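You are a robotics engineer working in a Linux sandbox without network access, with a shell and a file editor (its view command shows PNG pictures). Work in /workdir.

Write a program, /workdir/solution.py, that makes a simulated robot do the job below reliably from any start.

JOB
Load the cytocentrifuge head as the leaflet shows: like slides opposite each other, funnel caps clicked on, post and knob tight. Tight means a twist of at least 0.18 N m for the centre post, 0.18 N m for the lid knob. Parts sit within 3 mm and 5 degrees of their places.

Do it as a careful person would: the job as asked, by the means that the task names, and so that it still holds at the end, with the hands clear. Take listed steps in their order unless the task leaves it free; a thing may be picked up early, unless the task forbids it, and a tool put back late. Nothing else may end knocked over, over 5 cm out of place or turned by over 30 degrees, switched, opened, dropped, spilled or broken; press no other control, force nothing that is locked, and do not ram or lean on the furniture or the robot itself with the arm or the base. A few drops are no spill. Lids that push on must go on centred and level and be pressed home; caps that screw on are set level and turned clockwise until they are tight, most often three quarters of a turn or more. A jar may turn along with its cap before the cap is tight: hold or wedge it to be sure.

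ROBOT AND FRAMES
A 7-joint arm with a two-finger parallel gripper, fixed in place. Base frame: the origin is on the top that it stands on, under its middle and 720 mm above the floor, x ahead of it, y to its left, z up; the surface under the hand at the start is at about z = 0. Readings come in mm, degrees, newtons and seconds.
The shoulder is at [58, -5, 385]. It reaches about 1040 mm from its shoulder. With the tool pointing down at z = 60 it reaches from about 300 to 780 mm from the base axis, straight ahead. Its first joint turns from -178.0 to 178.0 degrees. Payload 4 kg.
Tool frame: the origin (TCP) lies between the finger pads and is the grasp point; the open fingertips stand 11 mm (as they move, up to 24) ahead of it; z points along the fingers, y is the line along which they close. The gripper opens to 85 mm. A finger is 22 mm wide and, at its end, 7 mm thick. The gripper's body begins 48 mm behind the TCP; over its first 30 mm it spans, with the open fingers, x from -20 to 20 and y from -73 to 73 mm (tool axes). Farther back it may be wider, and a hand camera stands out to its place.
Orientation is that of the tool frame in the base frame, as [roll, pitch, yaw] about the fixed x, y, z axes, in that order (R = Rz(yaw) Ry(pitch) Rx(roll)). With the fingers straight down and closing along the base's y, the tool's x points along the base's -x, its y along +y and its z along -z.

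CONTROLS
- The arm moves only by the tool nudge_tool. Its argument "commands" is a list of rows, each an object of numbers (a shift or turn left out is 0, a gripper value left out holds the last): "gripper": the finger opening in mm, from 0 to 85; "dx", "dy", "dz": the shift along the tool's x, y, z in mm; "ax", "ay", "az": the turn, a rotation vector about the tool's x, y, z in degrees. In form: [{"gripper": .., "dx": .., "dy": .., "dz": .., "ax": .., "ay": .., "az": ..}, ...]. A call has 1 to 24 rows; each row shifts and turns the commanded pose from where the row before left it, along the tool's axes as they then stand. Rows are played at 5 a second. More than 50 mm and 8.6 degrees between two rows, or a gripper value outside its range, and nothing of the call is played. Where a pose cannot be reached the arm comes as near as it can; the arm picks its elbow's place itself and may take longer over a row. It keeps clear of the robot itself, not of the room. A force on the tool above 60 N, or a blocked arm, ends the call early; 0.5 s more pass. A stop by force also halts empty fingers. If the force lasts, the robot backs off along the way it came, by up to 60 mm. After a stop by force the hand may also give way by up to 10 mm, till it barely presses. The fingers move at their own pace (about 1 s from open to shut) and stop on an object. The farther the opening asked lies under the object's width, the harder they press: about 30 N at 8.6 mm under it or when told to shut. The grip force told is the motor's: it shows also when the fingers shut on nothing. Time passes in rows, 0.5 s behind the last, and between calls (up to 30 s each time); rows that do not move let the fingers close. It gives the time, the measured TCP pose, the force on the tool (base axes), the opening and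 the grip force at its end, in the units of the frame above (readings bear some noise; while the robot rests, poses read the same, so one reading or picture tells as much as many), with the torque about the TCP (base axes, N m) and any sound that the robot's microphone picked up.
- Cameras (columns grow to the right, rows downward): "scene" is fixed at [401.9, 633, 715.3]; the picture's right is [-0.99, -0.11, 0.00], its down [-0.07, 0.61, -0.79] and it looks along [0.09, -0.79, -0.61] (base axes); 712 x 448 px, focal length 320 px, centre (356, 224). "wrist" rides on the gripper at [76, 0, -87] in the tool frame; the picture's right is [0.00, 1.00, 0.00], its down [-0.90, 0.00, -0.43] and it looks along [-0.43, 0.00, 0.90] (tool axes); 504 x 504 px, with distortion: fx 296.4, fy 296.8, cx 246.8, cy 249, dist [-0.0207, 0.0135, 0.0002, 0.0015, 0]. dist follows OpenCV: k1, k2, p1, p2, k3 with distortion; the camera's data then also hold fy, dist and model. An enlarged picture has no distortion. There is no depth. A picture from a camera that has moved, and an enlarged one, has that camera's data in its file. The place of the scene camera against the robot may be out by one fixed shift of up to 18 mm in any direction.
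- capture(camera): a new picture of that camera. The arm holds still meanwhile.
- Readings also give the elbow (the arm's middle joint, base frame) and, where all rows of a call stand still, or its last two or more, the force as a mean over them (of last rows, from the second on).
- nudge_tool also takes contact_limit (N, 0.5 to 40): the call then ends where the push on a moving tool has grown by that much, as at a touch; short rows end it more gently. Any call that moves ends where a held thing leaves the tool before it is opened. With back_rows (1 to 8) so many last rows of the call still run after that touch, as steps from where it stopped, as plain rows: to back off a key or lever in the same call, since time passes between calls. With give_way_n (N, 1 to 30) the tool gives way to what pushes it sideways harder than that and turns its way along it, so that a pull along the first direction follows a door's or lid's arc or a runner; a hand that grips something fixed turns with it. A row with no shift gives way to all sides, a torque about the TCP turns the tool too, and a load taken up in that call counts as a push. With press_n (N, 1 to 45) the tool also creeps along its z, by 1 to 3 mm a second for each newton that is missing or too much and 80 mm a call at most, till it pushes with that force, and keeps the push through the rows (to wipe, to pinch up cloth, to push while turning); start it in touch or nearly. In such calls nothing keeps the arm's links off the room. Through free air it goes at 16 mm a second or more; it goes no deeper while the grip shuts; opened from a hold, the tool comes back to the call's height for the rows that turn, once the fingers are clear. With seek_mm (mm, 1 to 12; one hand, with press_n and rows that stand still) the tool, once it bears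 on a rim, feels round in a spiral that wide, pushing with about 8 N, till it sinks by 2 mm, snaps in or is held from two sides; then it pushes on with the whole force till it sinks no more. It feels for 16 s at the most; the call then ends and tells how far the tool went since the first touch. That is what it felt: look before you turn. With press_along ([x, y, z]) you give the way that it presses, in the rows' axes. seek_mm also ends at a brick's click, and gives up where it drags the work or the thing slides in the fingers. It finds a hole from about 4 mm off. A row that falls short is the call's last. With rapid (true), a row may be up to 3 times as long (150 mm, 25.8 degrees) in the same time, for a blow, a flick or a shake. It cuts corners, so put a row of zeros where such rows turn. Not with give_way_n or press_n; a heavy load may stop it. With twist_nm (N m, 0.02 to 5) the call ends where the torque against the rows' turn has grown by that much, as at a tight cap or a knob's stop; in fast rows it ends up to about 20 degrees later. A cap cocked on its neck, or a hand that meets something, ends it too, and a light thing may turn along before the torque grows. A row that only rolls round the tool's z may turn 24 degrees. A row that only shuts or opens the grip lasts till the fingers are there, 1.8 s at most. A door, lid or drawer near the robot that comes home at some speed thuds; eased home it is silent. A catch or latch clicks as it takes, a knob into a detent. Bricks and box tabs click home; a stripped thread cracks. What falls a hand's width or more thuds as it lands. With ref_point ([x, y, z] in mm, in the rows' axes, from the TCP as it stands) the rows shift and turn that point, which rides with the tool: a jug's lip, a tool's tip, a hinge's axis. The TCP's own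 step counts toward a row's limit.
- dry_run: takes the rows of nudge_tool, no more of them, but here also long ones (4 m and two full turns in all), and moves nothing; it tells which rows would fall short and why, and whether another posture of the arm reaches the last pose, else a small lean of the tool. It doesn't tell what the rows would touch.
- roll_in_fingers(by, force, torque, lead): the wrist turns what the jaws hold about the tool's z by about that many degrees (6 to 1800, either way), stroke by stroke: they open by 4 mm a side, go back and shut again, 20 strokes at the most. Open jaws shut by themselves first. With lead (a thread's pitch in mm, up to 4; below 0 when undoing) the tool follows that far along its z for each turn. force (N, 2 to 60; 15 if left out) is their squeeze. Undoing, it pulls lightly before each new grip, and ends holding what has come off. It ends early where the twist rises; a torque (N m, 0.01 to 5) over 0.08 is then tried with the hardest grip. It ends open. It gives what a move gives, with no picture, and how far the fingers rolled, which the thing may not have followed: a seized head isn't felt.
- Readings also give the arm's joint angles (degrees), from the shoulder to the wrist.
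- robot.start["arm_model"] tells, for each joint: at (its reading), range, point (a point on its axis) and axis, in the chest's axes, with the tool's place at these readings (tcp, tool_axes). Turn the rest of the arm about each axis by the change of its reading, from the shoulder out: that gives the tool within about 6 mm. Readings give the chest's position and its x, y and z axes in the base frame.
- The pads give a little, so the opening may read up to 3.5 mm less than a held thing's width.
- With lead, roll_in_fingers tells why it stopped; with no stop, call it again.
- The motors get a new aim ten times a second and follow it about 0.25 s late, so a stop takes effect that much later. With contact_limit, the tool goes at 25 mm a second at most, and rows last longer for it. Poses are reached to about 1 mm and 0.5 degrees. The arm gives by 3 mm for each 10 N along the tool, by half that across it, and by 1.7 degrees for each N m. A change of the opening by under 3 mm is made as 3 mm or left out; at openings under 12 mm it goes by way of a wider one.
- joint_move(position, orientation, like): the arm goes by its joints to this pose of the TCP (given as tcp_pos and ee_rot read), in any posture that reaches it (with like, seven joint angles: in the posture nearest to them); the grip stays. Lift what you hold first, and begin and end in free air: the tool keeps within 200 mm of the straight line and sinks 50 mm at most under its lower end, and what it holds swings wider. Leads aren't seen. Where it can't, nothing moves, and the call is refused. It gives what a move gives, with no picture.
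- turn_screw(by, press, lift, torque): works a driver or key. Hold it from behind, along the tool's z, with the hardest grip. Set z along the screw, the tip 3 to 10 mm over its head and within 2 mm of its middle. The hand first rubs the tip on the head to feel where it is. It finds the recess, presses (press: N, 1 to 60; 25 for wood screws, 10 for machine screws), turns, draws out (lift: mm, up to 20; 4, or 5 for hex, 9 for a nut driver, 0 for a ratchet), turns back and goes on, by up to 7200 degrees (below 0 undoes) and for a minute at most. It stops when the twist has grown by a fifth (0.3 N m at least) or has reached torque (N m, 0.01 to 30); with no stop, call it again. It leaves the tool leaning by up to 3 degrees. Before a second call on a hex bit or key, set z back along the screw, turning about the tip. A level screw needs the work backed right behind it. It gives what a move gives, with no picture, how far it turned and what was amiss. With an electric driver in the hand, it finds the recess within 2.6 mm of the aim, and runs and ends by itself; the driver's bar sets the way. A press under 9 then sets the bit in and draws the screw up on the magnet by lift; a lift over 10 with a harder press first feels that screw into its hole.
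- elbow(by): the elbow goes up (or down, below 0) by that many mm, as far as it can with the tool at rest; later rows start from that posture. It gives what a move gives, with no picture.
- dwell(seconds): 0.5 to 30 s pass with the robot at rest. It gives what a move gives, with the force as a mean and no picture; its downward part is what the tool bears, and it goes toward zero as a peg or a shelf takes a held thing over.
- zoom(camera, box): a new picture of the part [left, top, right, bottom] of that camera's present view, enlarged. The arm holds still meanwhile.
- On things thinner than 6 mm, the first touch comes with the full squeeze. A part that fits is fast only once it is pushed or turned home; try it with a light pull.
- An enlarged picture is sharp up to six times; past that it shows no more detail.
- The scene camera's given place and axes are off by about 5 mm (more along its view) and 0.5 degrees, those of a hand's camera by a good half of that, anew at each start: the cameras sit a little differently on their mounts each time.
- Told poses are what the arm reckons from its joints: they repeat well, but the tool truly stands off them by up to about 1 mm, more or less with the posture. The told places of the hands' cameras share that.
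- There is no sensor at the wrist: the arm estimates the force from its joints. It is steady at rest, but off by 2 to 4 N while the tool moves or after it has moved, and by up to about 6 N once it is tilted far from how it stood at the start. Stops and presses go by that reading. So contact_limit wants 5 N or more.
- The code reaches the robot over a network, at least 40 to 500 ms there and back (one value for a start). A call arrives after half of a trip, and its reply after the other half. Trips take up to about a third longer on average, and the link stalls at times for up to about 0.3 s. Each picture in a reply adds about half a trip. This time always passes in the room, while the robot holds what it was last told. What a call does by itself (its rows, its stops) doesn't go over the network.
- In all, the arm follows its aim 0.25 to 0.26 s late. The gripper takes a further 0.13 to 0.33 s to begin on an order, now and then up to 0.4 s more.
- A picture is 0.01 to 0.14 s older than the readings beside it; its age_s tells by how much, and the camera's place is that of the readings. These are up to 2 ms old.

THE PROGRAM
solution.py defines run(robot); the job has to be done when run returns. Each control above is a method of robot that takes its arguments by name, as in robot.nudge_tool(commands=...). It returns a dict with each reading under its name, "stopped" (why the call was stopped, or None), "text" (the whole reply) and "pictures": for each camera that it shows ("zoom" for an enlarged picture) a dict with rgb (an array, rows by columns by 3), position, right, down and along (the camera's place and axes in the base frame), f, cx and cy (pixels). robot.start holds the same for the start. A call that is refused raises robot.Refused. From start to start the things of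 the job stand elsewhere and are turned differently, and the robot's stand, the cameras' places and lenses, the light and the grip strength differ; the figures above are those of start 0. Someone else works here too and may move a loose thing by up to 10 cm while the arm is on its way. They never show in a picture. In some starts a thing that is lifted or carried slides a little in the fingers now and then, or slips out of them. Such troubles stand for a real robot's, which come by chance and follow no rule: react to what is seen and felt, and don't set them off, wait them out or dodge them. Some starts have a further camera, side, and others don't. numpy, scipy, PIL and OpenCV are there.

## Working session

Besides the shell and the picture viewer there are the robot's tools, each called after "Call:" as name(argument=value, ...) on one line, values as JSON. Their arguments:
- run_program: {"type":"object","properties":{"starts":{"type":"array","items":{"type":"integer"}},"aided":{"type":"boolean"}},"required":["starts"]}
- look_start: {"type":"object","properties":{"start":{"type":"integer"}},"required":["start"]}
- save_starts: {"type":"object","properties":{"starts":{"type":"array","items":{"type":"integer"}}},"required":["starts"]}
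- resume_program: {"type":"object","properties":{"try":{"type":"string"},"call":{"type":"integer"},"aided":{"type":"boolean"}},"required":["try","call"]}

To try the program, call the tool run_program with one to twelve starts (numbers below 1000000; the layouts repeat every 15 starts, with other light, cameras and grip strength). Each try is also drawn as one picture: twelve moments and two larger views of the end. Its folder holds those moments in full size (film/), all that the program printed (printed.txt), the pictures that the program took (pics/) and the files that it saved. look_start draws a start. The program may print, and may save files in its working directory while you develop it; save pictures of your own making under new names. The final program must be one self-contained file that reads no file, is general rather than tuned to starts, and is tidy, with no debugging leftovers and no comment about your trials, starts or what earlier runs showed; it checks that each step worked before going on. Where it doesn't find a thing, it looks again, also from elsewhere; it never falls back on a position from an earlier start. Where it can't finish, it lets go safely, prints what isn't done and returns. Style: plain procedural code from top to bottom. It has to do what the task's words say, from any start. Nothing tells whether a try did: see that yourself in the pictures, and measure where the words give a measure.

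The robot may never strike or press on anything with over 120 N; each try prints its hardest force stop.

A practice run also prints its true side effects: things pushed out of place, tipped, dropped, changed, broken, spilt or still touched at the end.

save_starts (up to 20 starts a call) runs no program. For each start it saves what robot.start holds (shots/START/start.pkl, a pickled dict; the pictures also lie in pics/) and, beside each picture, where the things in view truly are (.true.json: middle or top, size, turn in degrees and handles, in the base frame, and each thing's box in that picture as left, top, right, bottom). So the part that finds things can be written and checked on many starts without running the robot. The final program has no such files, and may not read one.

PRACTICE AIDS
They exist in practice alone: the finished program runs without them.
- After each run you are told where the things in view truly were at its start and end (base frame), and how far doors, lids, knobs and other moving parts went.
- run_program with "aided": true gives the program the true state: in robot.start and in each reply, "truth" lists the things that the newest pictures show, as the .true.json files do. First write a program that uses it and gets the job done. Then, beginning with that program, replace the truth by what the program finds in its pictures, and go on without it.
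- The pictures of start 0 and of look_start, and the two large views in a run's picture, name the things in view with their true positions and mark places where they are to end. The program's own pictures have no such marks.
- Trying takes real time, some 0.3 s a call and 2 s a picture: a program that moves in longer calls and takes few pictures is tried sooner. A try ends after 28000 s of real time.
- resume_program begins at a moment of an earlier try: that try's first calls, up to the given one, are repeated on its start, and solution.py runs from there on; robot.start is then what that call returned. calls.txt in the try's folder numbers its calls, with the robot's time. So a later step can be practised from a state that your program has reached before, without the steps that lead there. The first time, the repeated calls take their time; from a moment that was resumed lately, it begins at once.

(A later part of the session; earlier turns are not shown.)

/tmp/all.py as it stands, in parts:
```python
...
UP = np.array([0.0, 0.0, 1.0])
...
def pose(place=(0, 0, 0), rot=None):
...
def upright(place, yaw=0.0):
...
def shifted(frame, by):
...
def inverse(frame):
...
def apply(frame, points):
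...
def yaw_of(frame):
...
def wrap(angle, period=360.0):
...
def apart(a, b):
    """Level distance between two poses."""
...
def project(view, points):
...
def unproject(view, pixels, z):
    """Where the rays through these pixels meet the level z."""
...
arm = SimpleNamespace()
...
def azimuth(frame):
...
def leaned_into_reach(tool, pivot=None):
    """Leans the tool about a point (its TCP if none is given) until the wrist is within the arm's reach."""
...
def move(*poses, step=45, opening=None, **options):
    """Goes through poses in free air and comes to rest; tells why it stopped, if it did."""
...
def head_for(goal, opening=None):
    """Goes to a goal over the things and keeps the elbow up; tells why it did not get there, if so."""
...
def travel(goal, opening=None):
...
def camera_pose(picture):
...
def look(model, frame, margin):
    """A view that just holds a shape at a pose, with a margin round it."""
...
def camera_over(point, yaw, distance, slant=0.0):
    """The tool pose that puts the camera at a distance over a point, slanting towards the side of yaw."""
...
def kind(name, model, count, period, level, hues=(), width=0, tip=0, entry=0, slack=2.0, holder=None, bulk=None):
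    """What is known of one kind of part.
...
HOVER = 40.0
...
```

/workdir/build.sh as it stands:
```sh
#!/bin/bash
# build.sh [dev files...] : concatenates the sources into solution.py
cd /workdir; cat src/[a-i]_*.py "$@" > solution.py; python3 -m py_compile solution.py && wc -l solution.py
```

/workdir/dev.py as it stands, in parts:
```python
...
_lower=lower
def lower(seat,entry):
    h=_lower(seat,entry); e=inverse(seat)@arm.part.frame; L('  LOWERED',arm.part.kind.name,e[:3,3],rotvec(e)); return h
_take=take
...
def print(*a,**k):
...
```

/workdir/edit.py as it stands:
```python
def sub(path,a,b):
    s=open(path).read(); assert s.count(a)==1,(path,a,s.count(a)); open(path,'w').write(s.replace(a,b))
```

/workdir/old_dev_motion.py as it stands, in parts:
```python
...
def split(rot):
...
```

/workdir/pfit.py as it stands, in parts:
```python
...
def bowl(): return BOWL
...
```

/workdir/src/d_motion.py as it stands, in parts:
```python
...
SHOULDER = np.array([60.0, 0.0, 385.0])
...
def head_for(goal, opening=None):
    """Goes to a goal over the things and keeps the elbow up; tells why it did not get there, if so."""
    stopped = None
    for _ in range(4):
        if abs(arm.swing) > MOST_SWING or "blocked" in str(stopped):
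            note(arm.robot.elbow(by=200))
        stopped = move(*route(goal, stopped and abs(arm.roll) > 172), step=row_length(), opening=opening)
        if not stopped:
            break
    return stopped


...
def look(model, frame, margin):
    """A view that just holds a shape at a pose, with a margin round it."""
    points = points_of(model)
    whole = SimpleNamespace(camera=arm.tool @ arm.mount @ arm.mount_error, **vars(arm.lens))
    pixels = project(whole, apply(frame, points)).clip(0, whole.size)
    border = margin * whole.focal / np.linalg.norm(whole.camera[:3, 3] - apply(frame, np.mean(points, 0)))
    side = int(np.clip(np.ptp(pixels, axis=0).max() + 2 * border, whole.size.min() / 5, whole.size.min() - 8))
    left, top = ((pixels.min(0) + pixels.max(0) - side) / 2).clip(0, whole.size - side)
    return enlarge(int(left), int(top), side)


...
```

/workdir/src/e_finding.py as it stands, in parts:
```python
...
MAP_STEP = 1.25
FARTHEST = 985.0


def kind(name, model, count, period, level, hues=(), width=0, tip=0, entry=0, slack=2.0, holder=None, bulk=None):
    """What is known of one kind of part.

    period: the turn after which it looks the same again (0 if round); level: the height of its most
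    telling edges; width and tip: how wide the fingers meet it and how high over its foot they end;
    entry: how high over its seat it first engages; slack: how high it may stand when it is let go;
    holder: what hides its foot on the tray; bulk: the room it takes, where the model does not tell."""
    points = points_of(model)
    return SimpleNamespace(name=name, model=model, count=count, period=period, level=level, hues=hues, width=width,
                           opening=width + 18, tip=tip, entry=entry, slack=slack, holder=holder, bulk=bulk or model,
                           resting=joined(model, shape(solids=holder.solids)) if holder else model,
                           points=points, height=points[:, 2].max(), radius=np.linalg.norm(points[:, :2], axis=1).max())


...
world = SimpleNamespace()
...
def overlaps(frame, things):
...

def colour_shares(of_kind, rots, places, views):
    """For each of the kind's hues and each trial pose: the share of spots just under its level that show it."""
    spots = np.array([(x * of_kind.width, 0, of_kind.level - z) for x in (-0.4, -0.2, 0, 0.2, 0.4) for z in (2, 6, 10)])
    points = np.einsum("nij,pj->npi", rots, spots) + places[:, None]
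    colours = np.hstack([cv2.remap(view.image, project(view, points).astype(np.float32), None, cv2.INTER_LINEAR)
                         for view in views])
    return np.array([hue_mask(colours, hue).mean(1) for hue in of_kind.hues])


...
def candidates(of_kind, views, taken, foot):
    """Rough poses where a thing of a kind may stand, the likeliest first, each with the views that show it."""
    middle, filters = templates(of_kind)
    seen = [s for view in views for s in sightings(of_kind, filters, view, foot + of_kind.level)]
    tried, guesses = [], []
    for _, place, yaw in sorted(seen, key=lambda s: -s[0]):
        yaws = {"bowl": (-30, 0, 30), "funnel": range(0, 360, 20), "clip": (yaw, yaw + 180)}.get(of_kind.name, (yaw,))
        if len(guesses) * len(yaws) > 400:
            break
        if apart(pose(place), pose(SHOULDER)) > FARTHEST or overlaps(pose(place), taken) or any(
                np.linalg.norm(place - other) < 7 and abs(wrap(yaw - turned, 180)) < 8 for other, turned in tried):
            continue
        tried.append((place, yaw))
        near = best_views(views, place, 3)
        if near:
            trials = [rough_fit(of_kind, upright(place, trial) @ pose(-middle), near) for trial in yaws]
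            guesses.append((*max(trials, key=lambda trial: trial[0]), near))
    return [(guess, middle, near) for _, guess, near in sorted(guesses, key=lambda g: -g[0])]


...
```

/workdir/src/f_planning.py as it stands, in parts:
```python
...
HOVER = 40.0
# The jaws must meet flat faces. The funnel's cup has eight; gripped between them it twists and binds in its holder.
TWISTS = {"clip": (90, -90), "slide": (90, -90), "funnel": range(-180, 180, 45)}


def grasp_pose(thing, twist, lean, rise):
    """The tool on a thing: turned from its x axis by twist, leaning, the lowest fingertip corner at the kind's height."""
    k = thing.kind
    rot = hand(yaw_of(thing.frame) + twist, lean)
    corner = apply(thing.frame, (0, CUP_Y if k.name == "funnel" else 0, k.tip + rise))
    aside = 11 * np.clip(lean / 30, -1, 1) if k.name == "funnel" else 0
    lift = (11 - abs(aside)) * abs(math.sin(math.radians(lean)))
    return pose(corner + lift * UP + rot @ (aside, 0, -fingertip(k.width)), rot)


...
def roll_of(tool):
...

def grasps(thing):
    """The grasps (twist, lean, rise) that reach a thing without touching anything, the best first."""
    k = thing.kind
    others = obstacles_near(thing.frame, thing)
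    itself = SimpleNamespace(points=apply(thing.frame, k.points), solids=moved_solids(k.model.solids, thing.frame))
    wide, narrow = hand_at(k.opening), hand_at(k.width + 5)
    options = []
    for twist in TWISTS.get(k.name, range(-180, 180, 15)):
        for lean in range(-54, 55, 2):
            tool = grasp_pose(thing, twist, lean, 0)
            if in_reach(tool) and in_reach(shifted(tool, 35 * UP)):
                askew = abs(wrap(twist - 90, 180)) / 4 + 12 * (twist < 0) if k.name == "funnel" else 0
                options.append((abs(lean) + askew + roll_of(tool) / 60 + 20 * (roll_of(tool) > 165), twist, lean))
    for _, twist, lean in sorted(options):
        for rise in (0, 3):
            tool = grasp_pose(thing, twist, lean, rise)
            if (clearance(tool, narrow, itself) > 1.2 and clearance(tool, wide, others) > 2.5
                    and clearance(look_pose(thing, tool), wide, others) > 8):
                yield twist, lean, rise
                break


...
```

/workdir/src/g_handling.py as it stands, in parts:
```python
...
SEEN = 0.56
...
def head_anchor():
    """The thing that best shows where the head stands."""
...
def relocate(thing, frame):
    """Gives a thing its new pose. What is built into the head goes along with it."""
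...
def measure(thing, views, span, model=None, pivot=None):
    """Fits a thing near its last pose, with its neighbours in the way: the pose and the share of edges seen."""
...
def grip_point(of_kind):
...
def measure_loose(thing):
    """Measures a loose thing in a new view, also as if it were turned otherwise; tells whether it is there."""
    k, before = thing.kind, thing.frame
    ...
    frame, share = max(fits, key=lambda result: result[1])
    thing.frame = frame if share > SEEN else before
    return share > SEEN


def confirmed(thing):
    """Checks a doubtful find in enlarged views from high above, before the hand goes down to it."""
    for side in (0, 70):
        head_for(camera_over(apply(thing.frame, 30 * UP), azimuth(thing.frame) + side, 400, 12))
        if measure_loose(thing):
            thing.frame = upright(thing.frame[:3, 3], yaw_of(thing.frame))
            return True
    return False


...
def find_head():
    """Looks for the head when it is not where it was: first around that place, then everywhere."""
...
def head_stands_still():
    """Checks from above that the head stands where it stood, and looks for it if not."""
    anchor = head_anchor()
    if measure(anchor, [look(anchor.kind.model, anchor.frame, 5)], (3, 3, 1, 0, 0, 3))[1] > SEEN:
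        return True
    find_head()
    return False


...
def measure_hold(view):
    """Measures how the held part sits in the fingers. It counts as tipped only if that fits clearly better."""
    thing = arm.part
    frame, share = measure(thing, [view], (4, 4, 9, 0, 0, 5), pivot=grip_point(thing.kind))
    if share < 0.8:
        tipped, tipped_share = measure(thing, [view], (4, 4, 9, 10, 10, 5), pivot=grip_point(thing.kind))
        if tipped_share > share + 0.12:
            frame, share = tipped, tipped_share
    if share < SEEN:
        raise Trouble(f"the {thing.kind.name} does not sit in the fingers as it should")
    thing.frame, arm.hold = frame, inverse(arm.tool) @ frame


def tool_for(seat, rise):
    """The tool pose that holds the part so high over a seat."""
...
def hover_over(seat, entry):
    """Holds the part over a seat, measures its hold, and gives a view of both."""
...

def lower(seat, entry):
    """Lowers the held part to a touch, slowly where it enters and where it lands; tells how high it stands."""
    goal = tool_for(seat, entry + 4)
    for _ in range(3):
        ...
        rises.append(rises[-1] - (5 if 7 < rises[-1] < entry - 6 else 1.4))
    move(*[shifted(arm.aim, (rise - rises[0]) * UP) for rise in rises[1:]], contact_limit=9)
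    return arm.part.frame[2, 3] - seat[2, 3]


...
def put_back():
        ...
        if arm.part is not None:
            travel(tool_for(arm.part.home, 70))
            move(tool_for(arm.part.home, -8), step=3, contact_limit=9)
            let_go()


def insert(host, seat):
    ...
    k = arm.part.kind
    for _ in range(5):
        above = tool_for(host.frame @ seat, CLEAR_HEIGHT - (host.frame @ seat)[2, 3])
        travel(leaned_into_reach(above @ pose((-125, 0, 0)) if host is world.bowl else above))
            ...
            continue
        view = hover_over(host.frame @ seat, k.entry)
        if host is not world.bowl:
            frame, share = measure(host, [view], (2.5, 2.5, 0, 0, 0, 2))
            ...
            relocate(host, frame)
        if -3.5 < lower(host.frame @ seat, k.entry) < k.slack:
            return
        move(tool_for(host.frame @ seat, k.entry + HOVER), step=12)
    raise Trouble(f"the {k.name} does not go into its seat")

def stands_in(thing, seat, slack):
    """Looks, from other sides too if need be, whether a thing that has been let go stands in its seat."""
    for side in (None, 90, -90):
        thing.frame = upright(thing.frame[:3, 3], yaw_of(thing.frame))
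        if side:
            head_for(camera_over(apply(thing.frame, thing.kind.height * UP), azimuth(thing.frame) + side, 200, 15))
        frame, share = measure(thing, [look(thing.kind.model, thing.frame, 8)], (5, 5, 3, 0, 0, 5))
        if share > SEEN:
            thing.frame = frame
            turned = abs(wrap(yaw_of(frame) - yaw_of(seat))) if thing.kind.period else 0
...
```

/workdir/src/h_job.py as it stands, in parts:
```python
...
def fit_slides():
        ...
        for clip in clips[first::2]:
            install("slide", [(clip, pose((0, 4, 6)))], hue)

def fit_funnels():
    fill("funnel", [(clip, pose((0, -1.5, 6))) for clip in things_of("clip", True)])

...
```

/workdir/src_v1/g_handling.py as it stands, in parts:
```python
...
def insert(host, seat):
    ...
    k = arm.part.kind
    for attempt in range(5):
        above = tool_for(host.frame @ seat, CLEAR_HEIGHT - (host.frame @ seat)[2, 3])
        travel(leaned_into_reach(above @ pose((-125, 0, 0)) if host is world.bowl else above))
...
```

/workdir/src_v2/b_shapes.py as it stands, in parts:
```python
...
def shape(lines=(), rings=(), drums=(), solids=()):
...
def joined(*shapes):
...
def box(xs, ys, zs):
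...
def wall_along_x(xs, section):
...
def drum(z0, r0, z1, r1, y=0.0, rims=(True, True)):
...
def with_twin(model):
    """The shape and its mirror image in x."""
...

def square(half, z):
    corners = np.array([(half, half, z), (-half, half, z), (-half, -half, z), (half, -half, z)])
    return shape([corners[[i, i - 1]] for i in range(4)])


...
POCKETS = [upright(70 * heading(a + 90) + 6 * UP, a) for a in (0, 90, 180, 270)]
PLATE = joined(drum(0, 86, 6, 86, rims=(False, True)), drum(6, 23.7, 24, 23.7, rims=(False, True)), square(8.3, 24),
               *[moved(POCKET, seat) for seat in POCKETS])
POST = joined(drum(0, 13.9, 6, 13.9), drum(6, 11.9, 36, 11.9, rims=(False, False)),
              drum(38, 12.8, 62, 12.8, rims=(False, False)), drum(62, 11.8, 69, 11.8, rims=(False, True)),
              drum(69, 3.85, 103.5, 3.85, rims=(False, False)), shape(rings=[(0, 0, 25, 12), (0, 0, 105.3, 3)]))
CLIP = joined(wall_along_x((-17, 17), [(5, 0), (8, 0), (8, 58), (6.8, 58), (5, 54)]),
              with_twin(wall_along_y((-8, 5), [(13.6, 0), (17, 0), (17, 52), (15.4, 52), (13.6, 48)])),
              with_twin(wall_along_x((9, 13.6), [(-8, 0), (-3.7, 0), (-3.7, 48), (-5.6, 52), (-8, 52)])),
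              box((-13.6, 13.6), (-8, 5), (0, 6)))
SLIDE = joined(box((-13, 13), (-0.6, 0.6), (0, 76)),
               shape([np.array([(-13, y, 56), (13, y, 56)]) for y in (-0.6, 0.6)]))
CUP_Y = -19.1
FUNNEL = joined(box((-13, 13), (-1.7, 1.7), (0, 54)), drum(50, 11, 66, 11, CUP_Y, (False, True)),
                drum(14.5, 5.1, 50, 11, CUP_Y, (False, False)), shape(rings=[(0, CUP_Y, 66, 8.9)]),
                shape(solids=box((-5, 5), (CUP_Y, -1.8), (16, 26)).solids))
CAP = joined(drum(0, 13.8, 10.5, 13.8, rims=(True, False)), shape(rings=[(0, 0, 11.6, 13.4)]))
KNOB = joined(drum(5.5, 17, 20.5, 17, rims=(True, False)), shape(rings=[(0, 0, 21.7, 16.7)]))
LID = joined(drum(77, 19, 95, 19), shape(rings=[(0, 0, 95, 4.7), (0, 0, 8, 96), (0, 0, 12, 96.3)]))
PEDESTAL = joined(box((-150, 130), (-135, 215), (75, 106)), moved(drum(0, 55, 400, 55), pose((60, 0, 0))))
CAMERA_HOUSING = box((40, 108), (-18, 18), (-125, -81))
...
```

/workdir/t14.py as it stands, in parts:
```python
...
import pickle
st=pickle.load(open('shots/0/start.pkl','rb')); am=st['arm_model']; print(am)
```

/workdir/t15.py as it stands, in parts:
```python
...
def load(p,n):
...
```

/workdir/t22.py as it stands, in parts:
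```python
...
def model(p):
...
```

View /workdir/v/a.png

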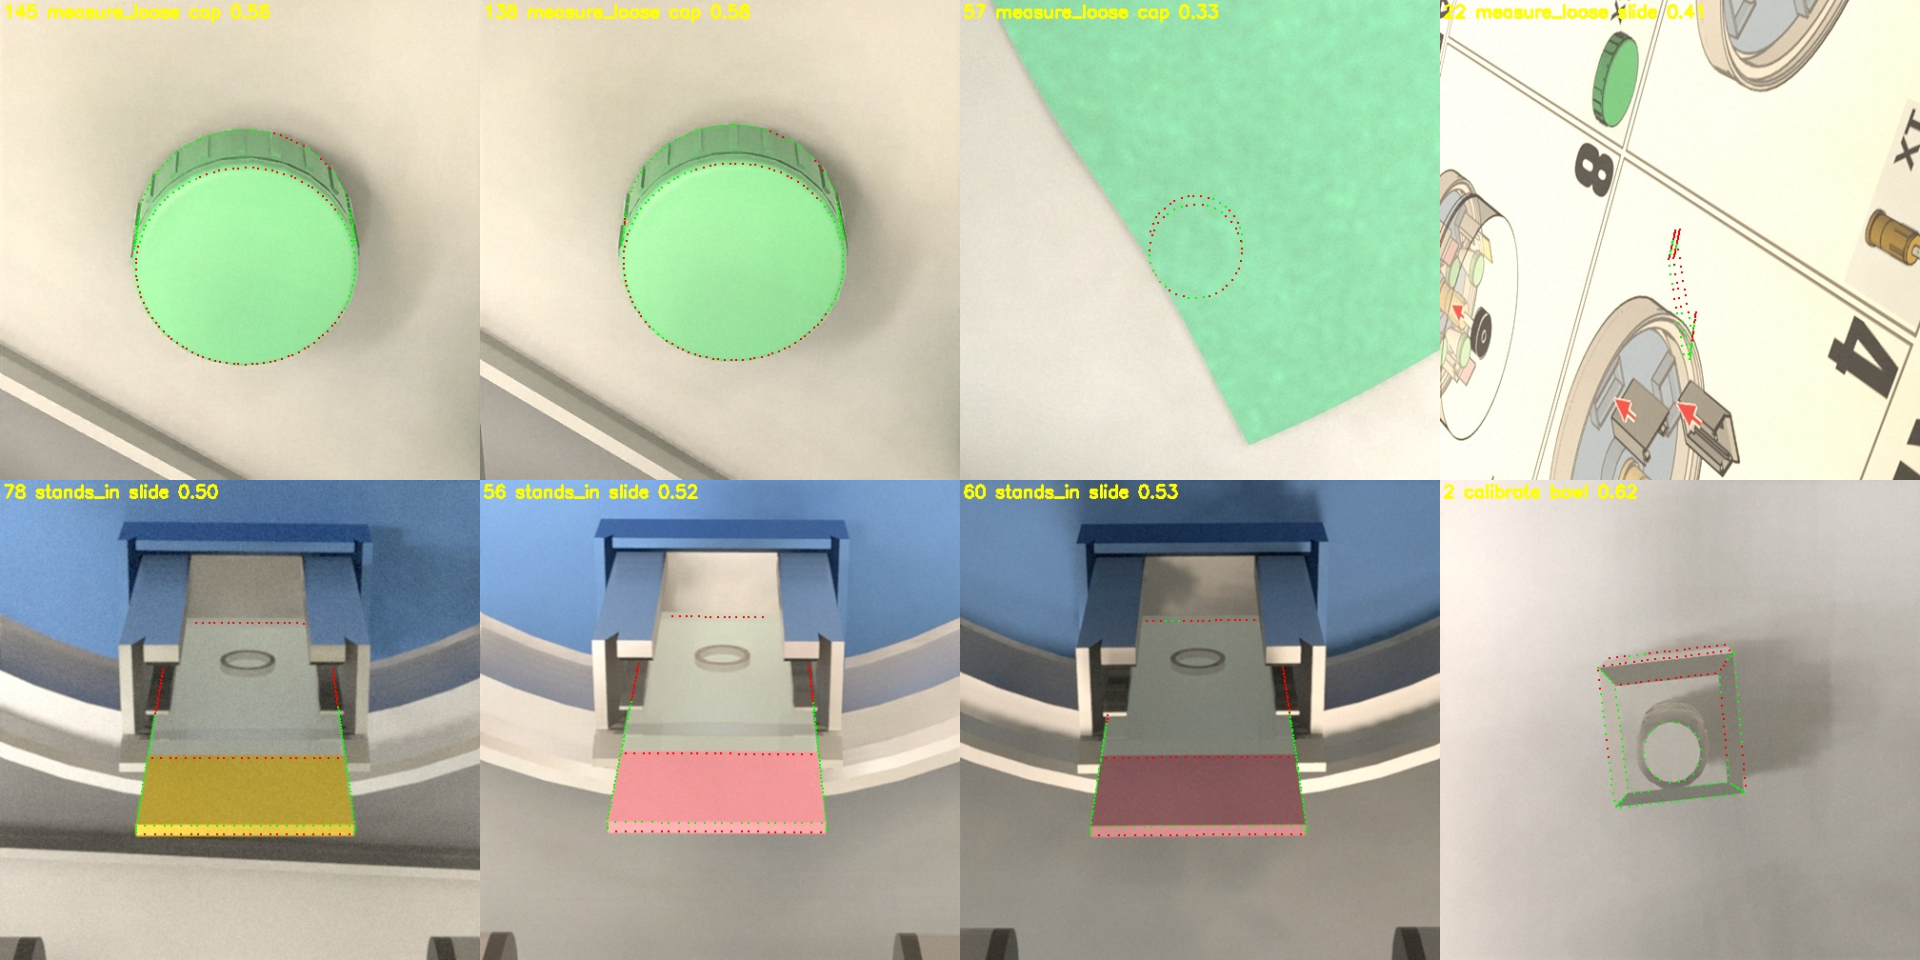

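```bash
cd /workdir && rm -rf src_v3 && cp -r src src_v3 && python3 - <<'EOF'
from edit import sub
B='src/b_shapes.py'
sub(B,'''              box((-13.6, 13.6), (-8, 5), (0, 6)))''','''              box((-13.6, 13.6), (-8, 5), (0, 6)), bulk_of(with_twin(RIB)))''')
sub(B,'''CLIP = joined(''','''RIB = wall_along_x((10, 13.5), [(0.6, 0), (3.1, 0), (3.1, 48), (2.1, 52), (1.6, 52), (0.6, 48)])
CLIP = joined(''')
sub(B,'''def square(half, z):
    corners = np.array([(half, half, z), (-half, half, z), (-half, -half, z), (half, -half, z)])
    return shape([corners[[i, i - 1]] for i in range(4)])
''','''def bulk_of(model):
    """The shape without its edges: it only hides things."""
    return shape(solids=model.solids)


def polygon(*corners):
    return shape([np.array([corners[i - 1], corner], float) for i, corner in enumerate(corners)])
''')
sub(B,'''drum(6, 23.7, 24, 23.7, rims=(False, True)), square(8.3, 24),
''','''drum(6, 23.7, 24, 23.7, rims=(False, True)),
               polygon((8.3, 8.3, 24), (-8.3, 8.3, 24), (-8.3, -8.3, 24), (8.3, -8.3, 24)),
''')
sub(B,'''CUP_Y = -19.1
FUNNEL = joined(box((-13, 13), (-1.7, 1.7), (0, 54)), drum(50, 11, 66, 11, CUP_Y, (False, True)),
                drum(14.5, 5.1, 50, 11, CUP_Y, (False, False)), shape(rings=[(0, CUP_Y, 66, 8.9)]),
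                shape(solids=box((-5, 5), (CUP_Y, -1.8), (16, 26)).solids))
''','''CUP_Y = -19.0
FILTER_CARD = polygon((12.5, 1.9, 0.6), (-12.5, 1.9, 0.6), (-12.5, 1.9, 53.1), (12.5, 1.9, 53.1))
FUNNEL = joined(box((-13, 13), (-1.8, 1.75), (0, 53.9)), FILTER_CARD, drum(49.6, 10.95, 66, 10.95, CUP_Y, (False, True)),
                drum(14.5, 5.5, 49.6, 10.95, CUP_Y, (False, False)), shape(rings=[(0, CUP_Y, 66, 8.9)]),
                bulk_of(box((-5, 5), (CUP_Y, -1.9), (16, 26))))
''')
sub(B,'''LID = joined(drum(77, 19, 95, 19), shape(rings=[(0, 0, 95, 4.7), (0, 0, 8, 96), (0, 0, 12, 96.3)]))
''','''LID_GRIP = joined(drum(77, 19, 95, 19), shape(rings=[(0, 0, 95, 4.7)]))
LID = joined(LID_GRIP, shape(rings=[(0, 0, 8, 96), (0, 0, 12, 96.3)]))
''')
sub('src/e_finding.py','joined(model, shape(solids=holder.solids))','joined(model, bulk_of(holder))')
EOF
sed -i 's/bulk_of/edgeless/g' src/*.py; cat t19.py; ./build.sh
```

```text
import re,glob,numpy as np,collections,json
# confirmations: measure_loose fits made from high poses
S=collections.defaultdict(list)
for run in sorted(glob.glob('runs/021_*')+glob.glob('runs/017_*')):
    L=open(run+'/log.txt').read().split('\n'); z=0; cur=None; rows=[]
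    for l in L:
        m=re.search(r'nudge_tool.*?t\d+/\d+ \[ *([-\d.]+) +([-\d.]+) +([-\d.]+) *\]',l)
        if m: z=float(m[3]); cur=None
        m=re.search(r'FIT (\d+) measure_loose (\w+) ([\d.]+) .* at \[ *([-\d.]+) +([-\d.]+)',l)
        if m and z>260:
            if cur is None: cur=[m[2],0,0,0,m[1]]; rows.append(cur)
            if float(m[3])>cur[1]: cur[1:4]=float(m[3]),float(m[4]),float(m[5])
    st=int(run.split('start')[1])%15
    tr=json.load(open(f'shots/{st}/pics/000_scene.true.json'))['things']
    for k,s,x,y,n in rows:
        d=min([np.hypot(t['centre'][0]-x,t['centre'][1]-y) for t in tr if k in t['name'].split()[-1]] or [0])
        S[k,'true' if d<18 or k in('cap','post','knob') else 'false'].append(s)
for k in sorted(S): print(k,len(S[k]),np.sort(S[k])[:14] if k[1]=='true' else np.sort(S[k])[::-1][:14])
1368 solution.py
```

```bash
cd /workdir && cat runs/01[5-9]*/log.txt runs/02*/log.txt 2>/dev/null | grep -oE "(stopped|ended|fell|row [0-9]+ fell).*" | sed -E 's/[0-9.]+/N/g' | cut -c1-130 | sort | uniq -c | sort -rn | head -20
```

```text
    543 stopped in row N: the force on the tool changed by as much as was asked; the commanded pose now lies on the r
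     79 stopped in row N: the force on the tool changed by as much as was asked; the commanded pose now lies on the ro
     27 stopped in row N: the force on the tool passed its limit at N N (the readings are from after the stop); the c
     17 stopped in row N: the force on the tool changed by as much as was ask
      9 stopped in row N: the arm was blocked (hand on something outside); the commanded pose is now the measured one
      6 stopped in row N: the force on the tool changed by as much as was aske
      5 stopped in row N: the force on the tool passed its limit at N N (the readings are from after the stop); the 
      4 stopped in row N: the arm was blocked (forearm on something outside); the commanded pose is now the measured o
      3 stopped in row N: the force on the tool passed its limit at N N (the readings are from after the stop); the commanded pose is now 
      2 stopped in row N: the arm was blocked; the commanded pose is now the measured one
      2 stopped in row N: the arm was blocked (upper arm on something outside); the commanded pose is now the measured
      2 fell short
      1 stopped in row N: the held thing left the tool; the commanded pose is now the measured one
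      1 stopped in row N: the held thing left the tool; the commanded pose is 
      1 stopped in row N: the force on the tool changed by as much as was asked; the commanded pose now lies on the r heard: snap
```

```bash
cd /workdir && grep -E "blocked|passed its limit" runs/01[5-9]*/log.txt runs/02*/log.txt | cut -c6-230 | sed 's/log.txt//; s/stopped in//; s/op .*J/J/' | awk -F: '{c[$1]++; if (c[$1]<=3) print}'
```

```text
016_start2/:285 nudge_tool 5  t819/1522 [ 895.2 -227.6   96. ] F [-0.8 -0.2  4.4] Tz 0.17 op 20.4 32.4  row 5: the arm was blocked; the commanded pose is now the measured one
017_start10/:303 nudge_tool 17  t759/1586 [ 840.8 -172.8  162.3] F [ 0.  -0.9  3.2] Tz 0.28 J [ -12   76   33   21  -47   73 -136]  row 7: the arm was blocked; the commanded pose is now the measu
017_start10/:327 nudge_tool 12  t822/1707 [ 291.5 -285.4  336.4] F [-1.5  0.3  0.5] Tz 0.06 J [-96  52 -92  96  45  94 -50]  row 8: the arm was blocked (upper arm on something outside); the comman
017_start10/:328 nudge_tool 7  t824/1710 [ 273.7 -304.3  336.8] F [-1.5 -1.  -0.8] Tz 0.07 J [-100   50  -88   95   43   93  -47]  row 4: the arm was blocked (upper arm on something outside); the 
021_start15/:360 nudge_tool 5  t948/1915 [ 301.4 -631.6  362.8] F [4.1 2.9 2.2] Tz 0.04 J [-58  60  53  22 -41 103   8]  row 3: the force on the tool passed its limit at 76 N (the readings are fro
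021_start15/:362 nudge_tool 5  t951/1920 [ 300.4 -638.1  358.9] F [-0.4  0.4  3.3] Tz 0.06 J [-56  58  52  30 -39  96   9]  row 3: the force on the tool passed its limit at 81 N (the readings are 
021_start15/:364 nudge_tool 17  t956/1930 [ 318.1 -621.3  335. ] F [-0.9  0.7  0.7] Tz 0.01 J [-50  60  58  34 -39  95 -47]  row 13: the force on the tool passed its limit at 71 N (the readings ar
021_start16/:623 nudge_tool 6  t1357/2511 [ 252.9 -438.4  148.6] F [-1.6  1.6 11.5] Tz 0.14 J [-51  42  25 102 -28  41 118]  row 6: the force on the tool passed its limit at 63 N (the readings are
021_start16/:624 nudge_tool 6  t1359/2513 [ 261.3 -436.8  161.2] F [ 0.3 -0.4  1.1] Tz -0.16 J [-50  41  25 101 -27  42 117]  row 6: the force on the tool passed its limit at 64 N (the readings ar
021_start16/:624 PRINT the arm did not get to [ 255. -434.  135.]:  row 6: the force on the tool passed its limit at 64 N (the readings are from after the stop); the commanded pose is now the measured one
021_start29/:381 nudge_tool 15  t870/1734 [ 294.9 -626.9  342.9] F [-0.1  0.5 -0.5] Tz -0.16 J [ 95 -57 128  40  45  90 -17]  row 13: the force on the tool passed its limit at 69 N (the readings a
021_start29/:383 nudge_tool 5  t873/1739 [ 304.6 -637.3  350.7] F [ 1.7  0.1 -0.2] Tz -0.40 J [103 -54 153  35  24  88  -8]  row 4: the force on the tool passed its limit at 66 N (the readings are
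021_start29/:385 nudge_tool 5  t876/1743 [ 301.8 -638.   358.4] F [-0.3  1.5  1.5] Tz -0.07 J [105 -53 160  34  20  88  -7]  row 4: the force on the tool passed its limit at 69 N (the readings are
```

```bash
cd /workdir && python3 -c "
import cv2,numpy as np
ims=[cv2.resize(cv2.imread(f'shots/{n}/pics/000_scene.png'),(925,582),interpolation=cv2.INTER_CUBIC) for n in (0,1,14,7)]
cv2.imwrite('v/a.png',np.vstack([np.hstack(ims[:2]),np.hstack(ims[2:])]))"
```

```text
(no output)
```

View /workdir/v/a.png

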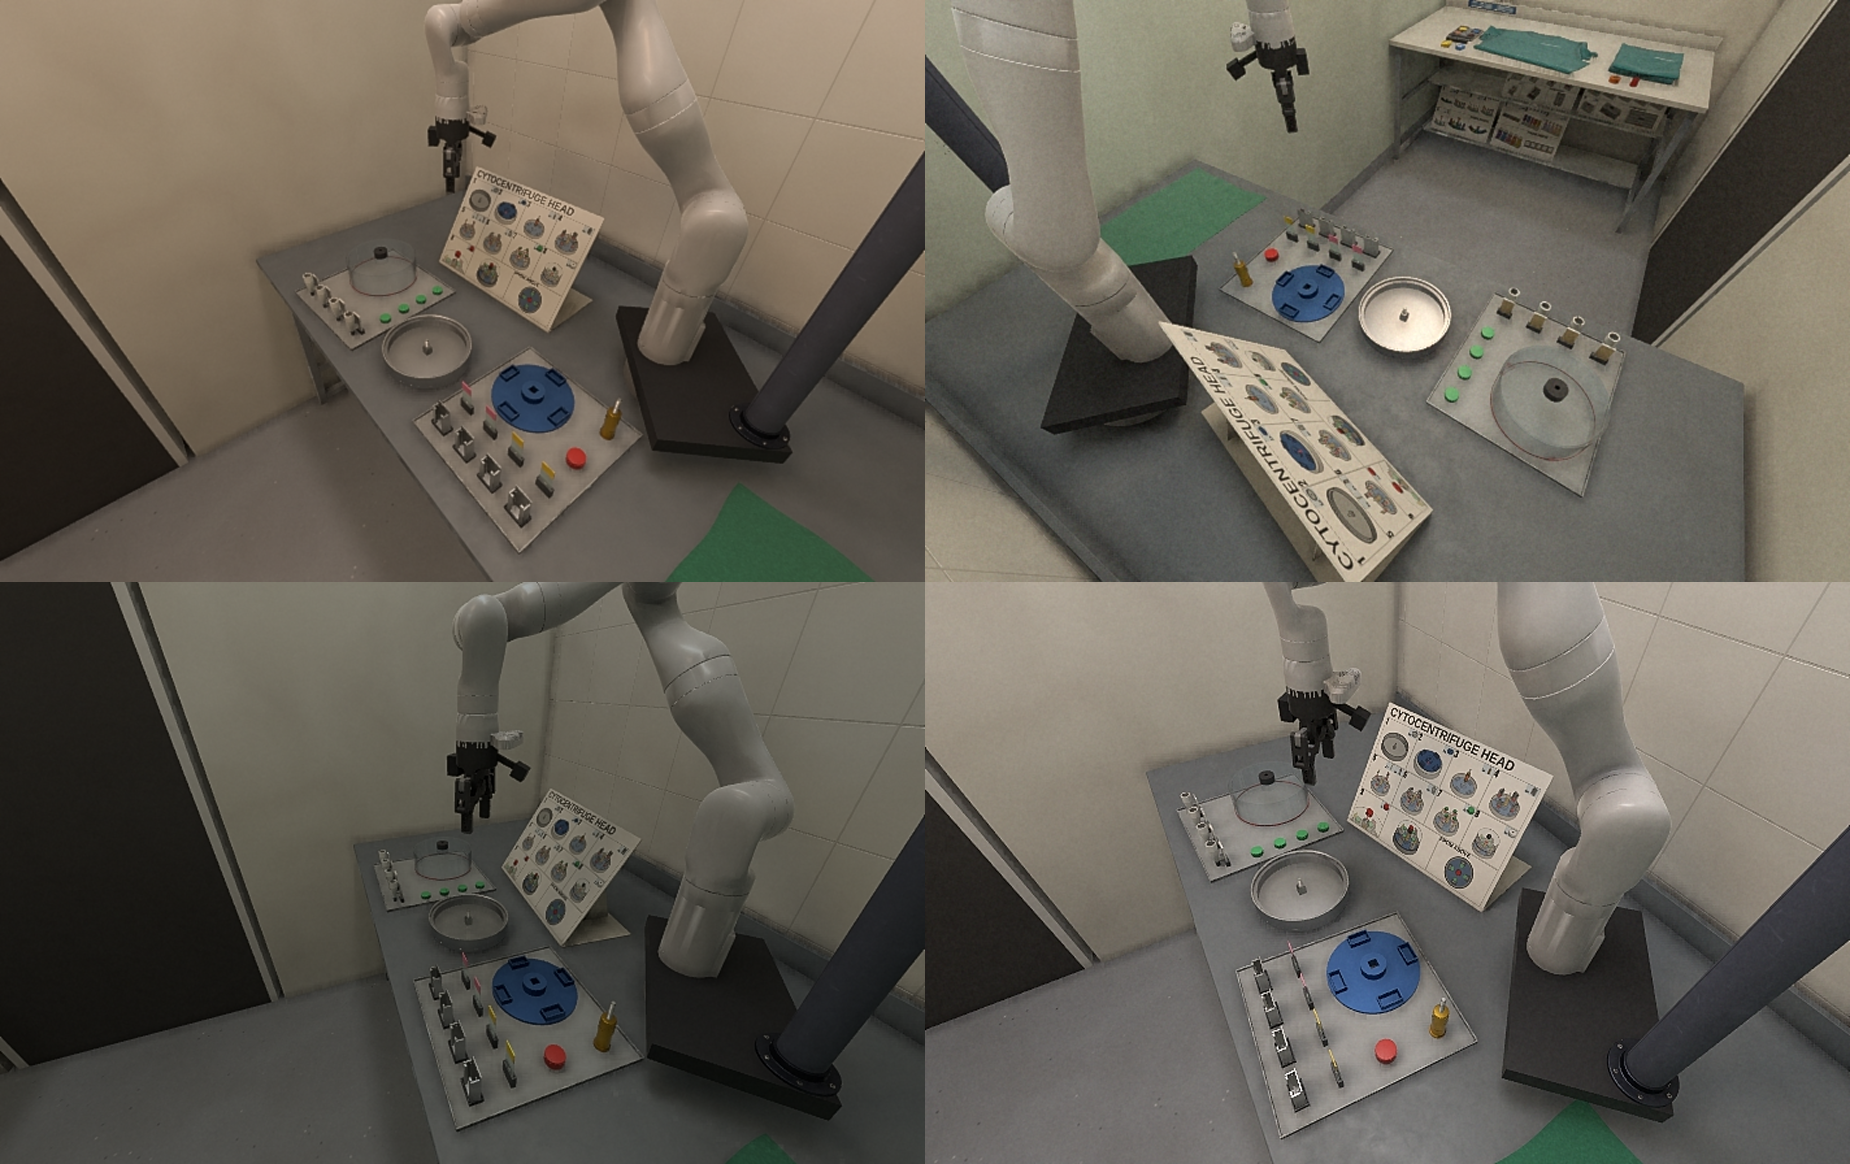

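```bash
cd /workdir && python3 - <<'EOF'
from t11 import *
for n,pts in ((0,[(439,270),(551,332),(476,167),(604,219)]),(14,[(502,291),(563,365),(552,207),(641,255)]),(7,[(420,244),(558,329),(465,120),(628,190)])):
    p=pickle.load(open(f'shots/{n}/start.pkl','rb'))['pictures']['scene']; v=SimpleNamespace(camera=camera_pose(p),focal=p['f'],centre=np.array([p['cx'],p['cy']]))
    px=np.array(pts)/1.3; a,b=unproject(v,px[:2],3)
    u=(b-a)/np.linalg.norm(b-a); w=np.cross(UP,u)
    r=least_squares(lambda q:(project(v,np.array([a,b])+q[0]*w+q[1]*UP)-px[2:]).ravel(),[0,200]); print(n,a,b,r.x,a+r.x[0]*w,b+r.x[0]*w,r.cost)
EOF
```

```text
0 [ 583.9  -386.57    3.  ] [ 265.08 -147.6     3.  ] [159.03 261.67] [ 488.51 -513.83    3.  ] [ 169.7  -274.85    3.  ] 8.852288303859517
14 [ 527.79 -348.32    3.  ] [277.06 -57.6    3.  ] [146.41 266.09] [ 416.92 -443.94    3.  ] [ 166.19 -153.23    3.  ] 0.3056246089298029
7 [ 557.48 -316.03    3.  ] [ 189.78 -131.59    3.  ] [164.08 259.18] [ 483.92 -462.69    3.  ] [ 116.21 -278.25    3.  ] 2.5324047931121187
```

```bash
cd /workdir && python3 - <<'EOF'
from edit import sub
D='src/d_motion.py'
sub(D,'''        if not stopped:
            break
    return stopped''','''        if not stopped or "force" in stopped:
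            break
    return stopped''')
sub(D,'''    """A view that just holds a shape at a pose, with a margin round it."""''','''    """A view that just holds a shape at a pose, with a margin round it. It is at least 100 mm wide."""''')
sub(D,'''    border = margin * whole.focal / np.linalg.norm(whole.camera[:3, 3] - apply(frame, np.mean(points, 0)))
    side = int(np.clip(np.ptp(pixels, axis=0).max() + 2 * border, whole.size.min() / 5, whole.size.min() - 8))
''','''    scale = whole.focal / np.linalg.norm(whole.camera[:3, 3] - apply(frame, np.mean(points, 0)))
    wanted = max(np.ptp(pixels, axis=0).max() + 2 * margin * scale, 100 * scale)
    side = int(np.clip(wanted, whole.size.min() / 5, whole.size.min() - 8))
''')
E='src/e_finding.py'
sub(E,'FARTHEST = 985.0\n','FARTHEST = 985.0\nAROUND_HEAD = 530.0\n')
sub(E,'''def colour_shares(''','''def could_stand(frame, taken):
    """Whether a place is within reach, free, and, once other things are known, beside the head."""
    return (apart(frame, pose(SHOULDER)) < FARTHEST and not overlaps(frame, taken)
            and (not taken or apart(frame, world.bowl.frame) < AROUND_HEAD))


def colour_shares(''')
sub(E,'''        if apart(pose(place), pose(SHOULDER)) > FARTHEST or overlaps(pose(place), taken) or any(
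''','''        if not could_stand(pose(place), taken) or any(
''')
F='src/f_planning.py'
sub(F,'''# The jaws must meet flat faces. The funnel's cup has eight; gripped between them it twists and binds in its holder.
TWISTS = {"clip": (90, -90), "slide": (90, -90), "funnel": range(-180, 180, 45)}
''','''# The jaws must meet a part squarely, or it twists and binds in its holder. The funnel's cup has eight
# flats; it may also be held by the two edges that lie in line with its back.
TWISTS = {"clip": (90, -90), "slide": (90, -90), "funnel": (90, *np.arange(-157.5, 180, 45))}
''')
sub(F,'''def grasps(thing):''','''def drawback(of_kind, twist, lean, tool):
    """Counts against a grasp: a lean, a wrist near its stop, and a funnel held by edges or with its foot unseen."""
    cost = abs(lean) + roll_of(tool) / 60 + 20 * (roll_of(tool) > 165)
    if of_kind.name == "funnel":
        cost += abs(wrap(twist - 90, 180)) / 4 + 14 * (twist == 90) + 40 * (twist < 0 or lean > 8)
    return cost


def grasps(thing):''')
sub(F,'''                askew = abs(wrap(twist - 90, 180)) / 4 + 12 * (twist < 0) if k.name == "funnel" else 0
                options.append((abs(lean) + askew + roll_of(tool) / 60 + 20 * (roll_of(tool) > 165), twist, lean))
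''','''                options.append((drawback(k, twist, lean, tool), twist, lean))
''')
H='src/h_job.py'
sub(H,'pose((0, 4, 6))','pose((0, 4.2, 6))')
sub(H,'pose((0, -1.5, 6))','pose((0, -2.0, 6))')
EOF
sed -i 's/-1.5,6/-2,6/; s/str(ch\[0\]).replace(. .,..)/"(%g,%g,%g)"%ch[0]/; s/str(c\[0\]).replace(. .,..)/"(%g,%g,%g)"%c[0]/' t16.py; time python3 t16.py 0
```

```text
0 0.0 r734(67.5,-6,0) r675(112.5,0,3) via r795(67.5,-20,0) r675(112.5,0,3) via r857(22.5,-28,3) r675(112.5,0,3)
1 0.0 r776(90,-20,0) r724(67.5,-4,0) via r830(67.5,-28,0) r724(67.5,-4,0) via r887(22.5,-36,3) r724(67.5,-4,0)
2 0.0 r749(67.5,-10,0) r695(112.5,0,3) via r805(67.5,-22,0) r695(112.5,0,3) via r864(22.5,-30,3) r695(112.5,0,3)
3 0.0 r767(90,-18,0) r713(112.5,-2,3) via r825(67.5,-26,0) r713(112.5,-2,3) via r883(22.5,-34,3) r713(112.5,-2,3)
4 0.0 r456(112.5,0,3) r447(67.5,0,3) r442(112.5,0,3) r439(67.5,0,3)
5 0.0 r728(67.5,-4,0) r669(112.5,0,3) via r788(67.5,-20,0) r669(112.5,0,3) via r850(22.5,-26,3) r669(112.5,0,3)
6 0.0 r748(67.5,-8,0) r693(112.5,0,3) via r806(67.5,-22,0) r693(112.5,0,3) via r865(22.5,-30,3) r693(112.5,0,3)
7 0.0 r714(67.5,-2,3) via r774(67.5,-16,0) r714(67.5,-2,3) via r836(67.5,-34,0) r714(67.5,-2,3) via r898(22.5,-36,3) r714(67.5,-2,3)
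8 0.0 r747(67.5,-8,0) r689(112.5,0,3) via r806(67.5,-22,0) r689(112.5,0,3) via r866(22.5,-30,3) r689(112.5,0,3)
9 0.0 r712(112.5,0,3) r653(112.5,0,3) via r775(67.5,-16,0) r653(112.5,0,3) via r838(67.5,-36,0) r653(112.5,0,3)
10 0.0 r757(90,-16,0) r700(112.5,0,3) via r817(67.5,-26,0) r700(112.5,0,3) via r877(22.5,-32,3) r700(112.5,0,3)
11 0.0 r725(67.5,-4,0) via r785(67.5,-18,0) r725(67.5,-4,0) via r846(67.5,-36,0) r725(67.5,-4,0) via r909(22.5,-40,3) r725(67.5,-4,0)
12 0.0 r754(67.5,-10,0) r702(112.5,0,3) via r809(67.5,-22,0) r702(112.5,0,3) via r867(22.5,-32,3) r702(112.5,0,3)
13 0.0 r756(67.5,-10,0) r703(112.5,0,3) via r813(67.5,-24,0) r703(112.5,0,3) via r871(22.5,-32,3) r703(112.5,0,3)
14 0.0 r751(67.5,-10,0) r696(112.5,0,3) via r809(67.5,-24,0) r696(112.5,0,3) via r868(22.5,-30,3) r696(112.5,0,3)
real	3m12.188s
user	3m11.948s
sys	0m0.279s
```

```bash
cd /workdir && python3 - <<'EOF'
from edit import sub
F='src/f_planning.py'
sub(F,'''    aside = 11 * np.clip(lean / 30, -1, 1) if k.name == "funnel" else 0
''','''    aside = np.clip(11 * lean / 30 - math.copysign(3, twist), -11, 11) if k.name == "funnel" else 0
''')
import pickle; print([j['range'] for j in pickle.load(open('shots/0/start.pkl','rb'))['arm_model']['joints']] if 'joints' in pickle.load(open('shots/0/start.pkl','rb'))['arm_model'] else pickle.load(open('shots/0/start.pkl','rb'))['arm_model'])
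EOF
(python3 t16.py 0 > o1.txt 2>&1 &) ; grep -A8 "TAKE funnel (15" runs/016_start*/log.txt runs/017_start13/log.txt | grep -oE "J \[.*?\]" | cut -c1-45
```

```text
{'at': [-17.64, 37.61, 27.2, 72.76, -16.97, 73.51, -135.24], 'range': [[-175.0, 175.0], [-126.0, 126.0], [-175.0, 175.0], [2.0, 145.0], [-175.0, 175.0], [-117.0, 117.0], [-175.0, 175.0]], 'point': [[60.0, 0.0, -128.3], [58.4, -5.1, 0.0], [178.8, -50.1, 166.7], [305.0, -84.3, 331.6], [451.0, -220.3, 270.7], [523.3, -291.6, 240.7], [523.5, -291.4, 73.2]], 'axis': [[0.0, 0.0, 1.0], [0.3031, 0.953, 0.0], [-0.5815, 0.185, -0.7922], [0.6147, 0.7378, -0.279], [-0.6813, 0.6748, 0.2835], [0.7039, 0.7103, 0.001], [-0.0009, -0.0005, 1.0]], 'slides': [False, False, False, False, False, False, False], 'tcp': [523.7, -291.4, -68.8], 'tool_axes': [[-1.0, -0.0003, -0.0009], [-0.0003, 1.0, 0.0005], [0.0009, 0.0005, -1.0]]}
J [-13  86  -9  18  26  48 148]
J [-13  86  -9  18  26  48 148]
J [-13  82  -9  19  26  51 148]
J [  5  56   7  78  34  24 114]
J [  5  59   9  79  35  18 111]
J [  6  61  10  79  36  17 110]
```

```bash
cd /workdir && python3 - <<'EOF'
from edit import sub
G='src/g_handling.py'
sub(G,'''also as if it were turned otherwise; tells whether it is there."""''','''also as if it were turned otherwise; tells the share seen."""''')
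sub(G,'''    thing.frame = frame if share > SEEN else before
    return share > SEEN

''','''    thing.frame = frame if share > SEEN else before
    return share

''')
sub(G,'''    """Checks a doubtful find in enlarged views from high above, before the hand goes down to it."""
    for side in (0, 70):
        head_for(camera_over(apply(thing.frame, 30 * UP), azimuth(thing.frame) + side, 400, 12))
        if measure_loose(thing):
            thing.frame = upright(thing.frame[:3, 3], yaw_of(thing.frame))
            return True
    return False
''','''    """Checks a doubtful find from high above before the hand goes down to it.

    It takes one very clear view, or two fair ones that agree: a picture on the leaflet gives neither."""
    last_share = 0
    for side in (0, 70):
        head_for(camera_over(apply(thing.frame, 30 * UP), azimuth(thing.frame) + side, 400, 11))
        before, share = thing.frame, measure_loose(thing)
        thing.frame = upright(thing.frame[:3, 3], yaw_of(thing.frame))
        if share > 0.87 or min(share, last_share) > 0.66 and apart(before, thing.frame) < 3:
            return True
        last_share = share
    return False
''')
sub(G,'''    """Checks from above that the head stands where it stood, and looks for it if not."""
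    anchor = head_anchor()
    if measure(anchor, [look(anchor.kind.model, anchor.frame, 5)], (3, 3, 1, 0, 0, 3))[1] > SEEN:
        return True
    find_head()
    return False
''','''    """Checks from above that the head stands about where it stood, and looks for it if not."""
    anchor = head_anchor()
    frame, share = measure(anchor, [look(anchor.kind.model, anchor.frame, 5)], (4, 4, 1, 0, 0, 3))
    if share < SEEN:
        find_head()
    elif apart(frame, anchor.frame) > 2.2:
        relocate(anchor, upright((*frame[:2, 3], anchor.frame[2, 3]), yaw_of(frame)))
    return share >= SEEN
''')
sub(G,'''        thing.frame = frame if share > SEEN else before
    if not (share > SEEN if thing.placed else measure_loose(thing)):
''','''        thing.frame = frame if share > SEEN else before
    else:
        share = measure_loose(thing)
    if share <= SEEN:
''')
sub(G,'''    """Measures how the held part sits in the fingers. It counts as tipped only if that fits clearly better."""
    thing = arm.part
    frame, share = measure(thing, [view], (4, 4, 9, 0, 0, 5), pivot=grip_point(thing.kind))
    if share < 0.8:
        tipped, tipped_share = measure(thing, [view], (4, 4, 9, 10, 10, 5), pivot=grip_point(thing.kind))
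        if tipped_share > share + 0.12:
            frame, share = tipped, tipped_share
''','''    """Measures how the held part sits in the fingers. It counts as tipped only if that fits clearly better.

    For the funnel, whose foot lies far from the grip, even a slight tip is measured."""
    thing, pivot = arm.part, grip_point(arm.part.kind)
    frame, share = measure(thing, [view], (4, 4, 9, 0, 0, 5), pivot=pivot)
    if share < 0.8:
        tipped, tipped_share = measure(thing, [view], (4, 4, 9, 10, 10, 8), pivot=pivot)
        if tipped_share > share + 0.12:
            frame, share = tipped, tipped_share
    if thing.kind.name == "funnel":
        thing.frame = frame
        frame, share = measure(thing, [view], (2, 2, 3, 3, 3, 3), pivot=pivot)
''')
sub(G,'''def lower(seat, entry):
    """Lowers the held part to a touch, slowly where it enters and where it lands; tells how high it stands."""
''','''def lower(seat, entry, catch=None):
    """Lowers the held part to a touch, slowly where it enters and where it lands; tells how high it stands.

    With catch (N) it pauses twice just after the entry, and gives up there if it bears that much."""
''')
sub(G,'''    move(*[shifted(arm.aim, (rise - rises[0]) * UP) for rise in rises[1:]], contact_limit=9)
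''','''    most = arm.force[2] + (catch or math.inf)
    for steps in np.split(np.diff(rises), (5, 7) if catch else 1):
        if move(*[shifted(arm.aim, drop * UP) for drop in np.cumsum(steps)], contact_limit=9) or arm.force[2] > most:
            break
''')
sub(G,'''            travel(tool_for(arm.part.home, 70))
            move(tool_for(arm.part.home, -8), step=3, contact_limit=9)
''','''            home = arm.part.home
            travel(leaned_into_reach(tool_for(home, 70), apply(home, 70 * UP)))
            move(leaned_into_reach(tool_for(home, -8), apply(home, -8 * UP)), step=3, contact_limit=9)
''')
sub(G,'''    for _ in range(5):
        above =''','''    for attempt in range(5):
        above =''')
sub(G,'''        view = hover_over(host.frame @ seat, k.entry)
''','''        before, view = host.frame, hover_over(host.frame @ seat, k.entry)
''')
sub(G,'''        if -3.5 < lower(host.frame @ seat, k.entry) < k.slack:
            return
        move(tool_for(host.frame @ seat, k.entry + HOVER), step=12)
''','''        if -3.5 < lower(host.frame @ seat, k.entry, 2.8 + attempt if k.name == "funnel" else None) < k.slack:
            return
        move(tool_for(host.frame @ seat, k.entry + HOVER), step=12)
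        relocate(host, before)
''')
sub(G,'''    for side in (None, 90, -90):
        thing.frame = upright(thing.frame[:3, 3], yaw_of(thing.frame))
        if side:
            head_for(camera_over(apply(thing.frame, thing.kind.height * UP), azimuth(thing.frame) + side, 200, 15))
        frame, share = measure(thing, [look(thing.kind.model, thing.frame, 8)], (5, 5, 3, 0, 0, 5))
        if share > SEEN:
''','''    model = LID_GRIP if thing.kind.name == "lid" else thing.kind.model
    in_bowl = inverse(world.bowl.frame) @ seat
    for side in (None, 90, -90):
        thing.frame = upright(thing.frame[:3, 3], yaw_of(thing.frame))
        if side:
            head_for(camera_over(apply(thing.frame, thing.kind.height * UP), azimuth(thing.frame) + side, 200, 15))
            if not head_stands_still():
                continue
        seat = world.bowl.frame @ in_bowl
        frame, share = measure(thing, [look(model, thing.frame, 8)], (5, 5, 3, 0, 0, 5), model)
        if share > SEEN:
''')
sub('dev.py','''def lower(seat,entry):
    h=_lower(seat,entry);''','''def lower(seat,entry,*a):
    h=_lower(seat,entry,*a);''')
EOF
./build.sh; cat o1.txt
```

```text
1410 solution.py
0 0.0 r795(67.5,-22,0) r734(67.5,-6,0) r675(112.5,0,0) via r857(22.5,-28,3) r675(112.5,0,0)
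1 0.0 r776(67.5,-16,0) r724(67.5,-4,0) via r830(67.5,-28,0) r724(67.5,-4,0) via r887(22.5,-36,3) r724(67.5,-4,0)
2 0.0 r805(67.5,-22,0) r749(67.5,-10,0) r695(112.5,0,0) via r864(22.5,-30,3) r695(112.5,0,0)
3 0.0 r767(67.5,-14,0) r713(67.5,-2,0) via r825(67.5,-28,0) r713(67.5,-2,0) via r883(22.5,-34,3) r713(67.5,-2,0)
4 0.0 r456(112.5,0,0) r447(67.5,0,0) r442(112.5,0,0) r439(67.5,0,0)
5 0.0 r788(67.5,-20,0) r728(67.5,-6,0) r669(112.5,0,0) via r850(22.5,-28,3) r669(112.5,0,0)
6 0.0 r806(67.5,-22,0) r748(67.5,-10,0) r693(112.5,0,0) via r865(22.5,-30,3) r693(112.5,0,0)
7 0.0 r774(67.5,-16,0) r714(67.5,-2,0) via r836(67.5,-34,0) r714(67.5,-2,0) via r898(22.5,-36,3) r714(67.5,-2,0)
```

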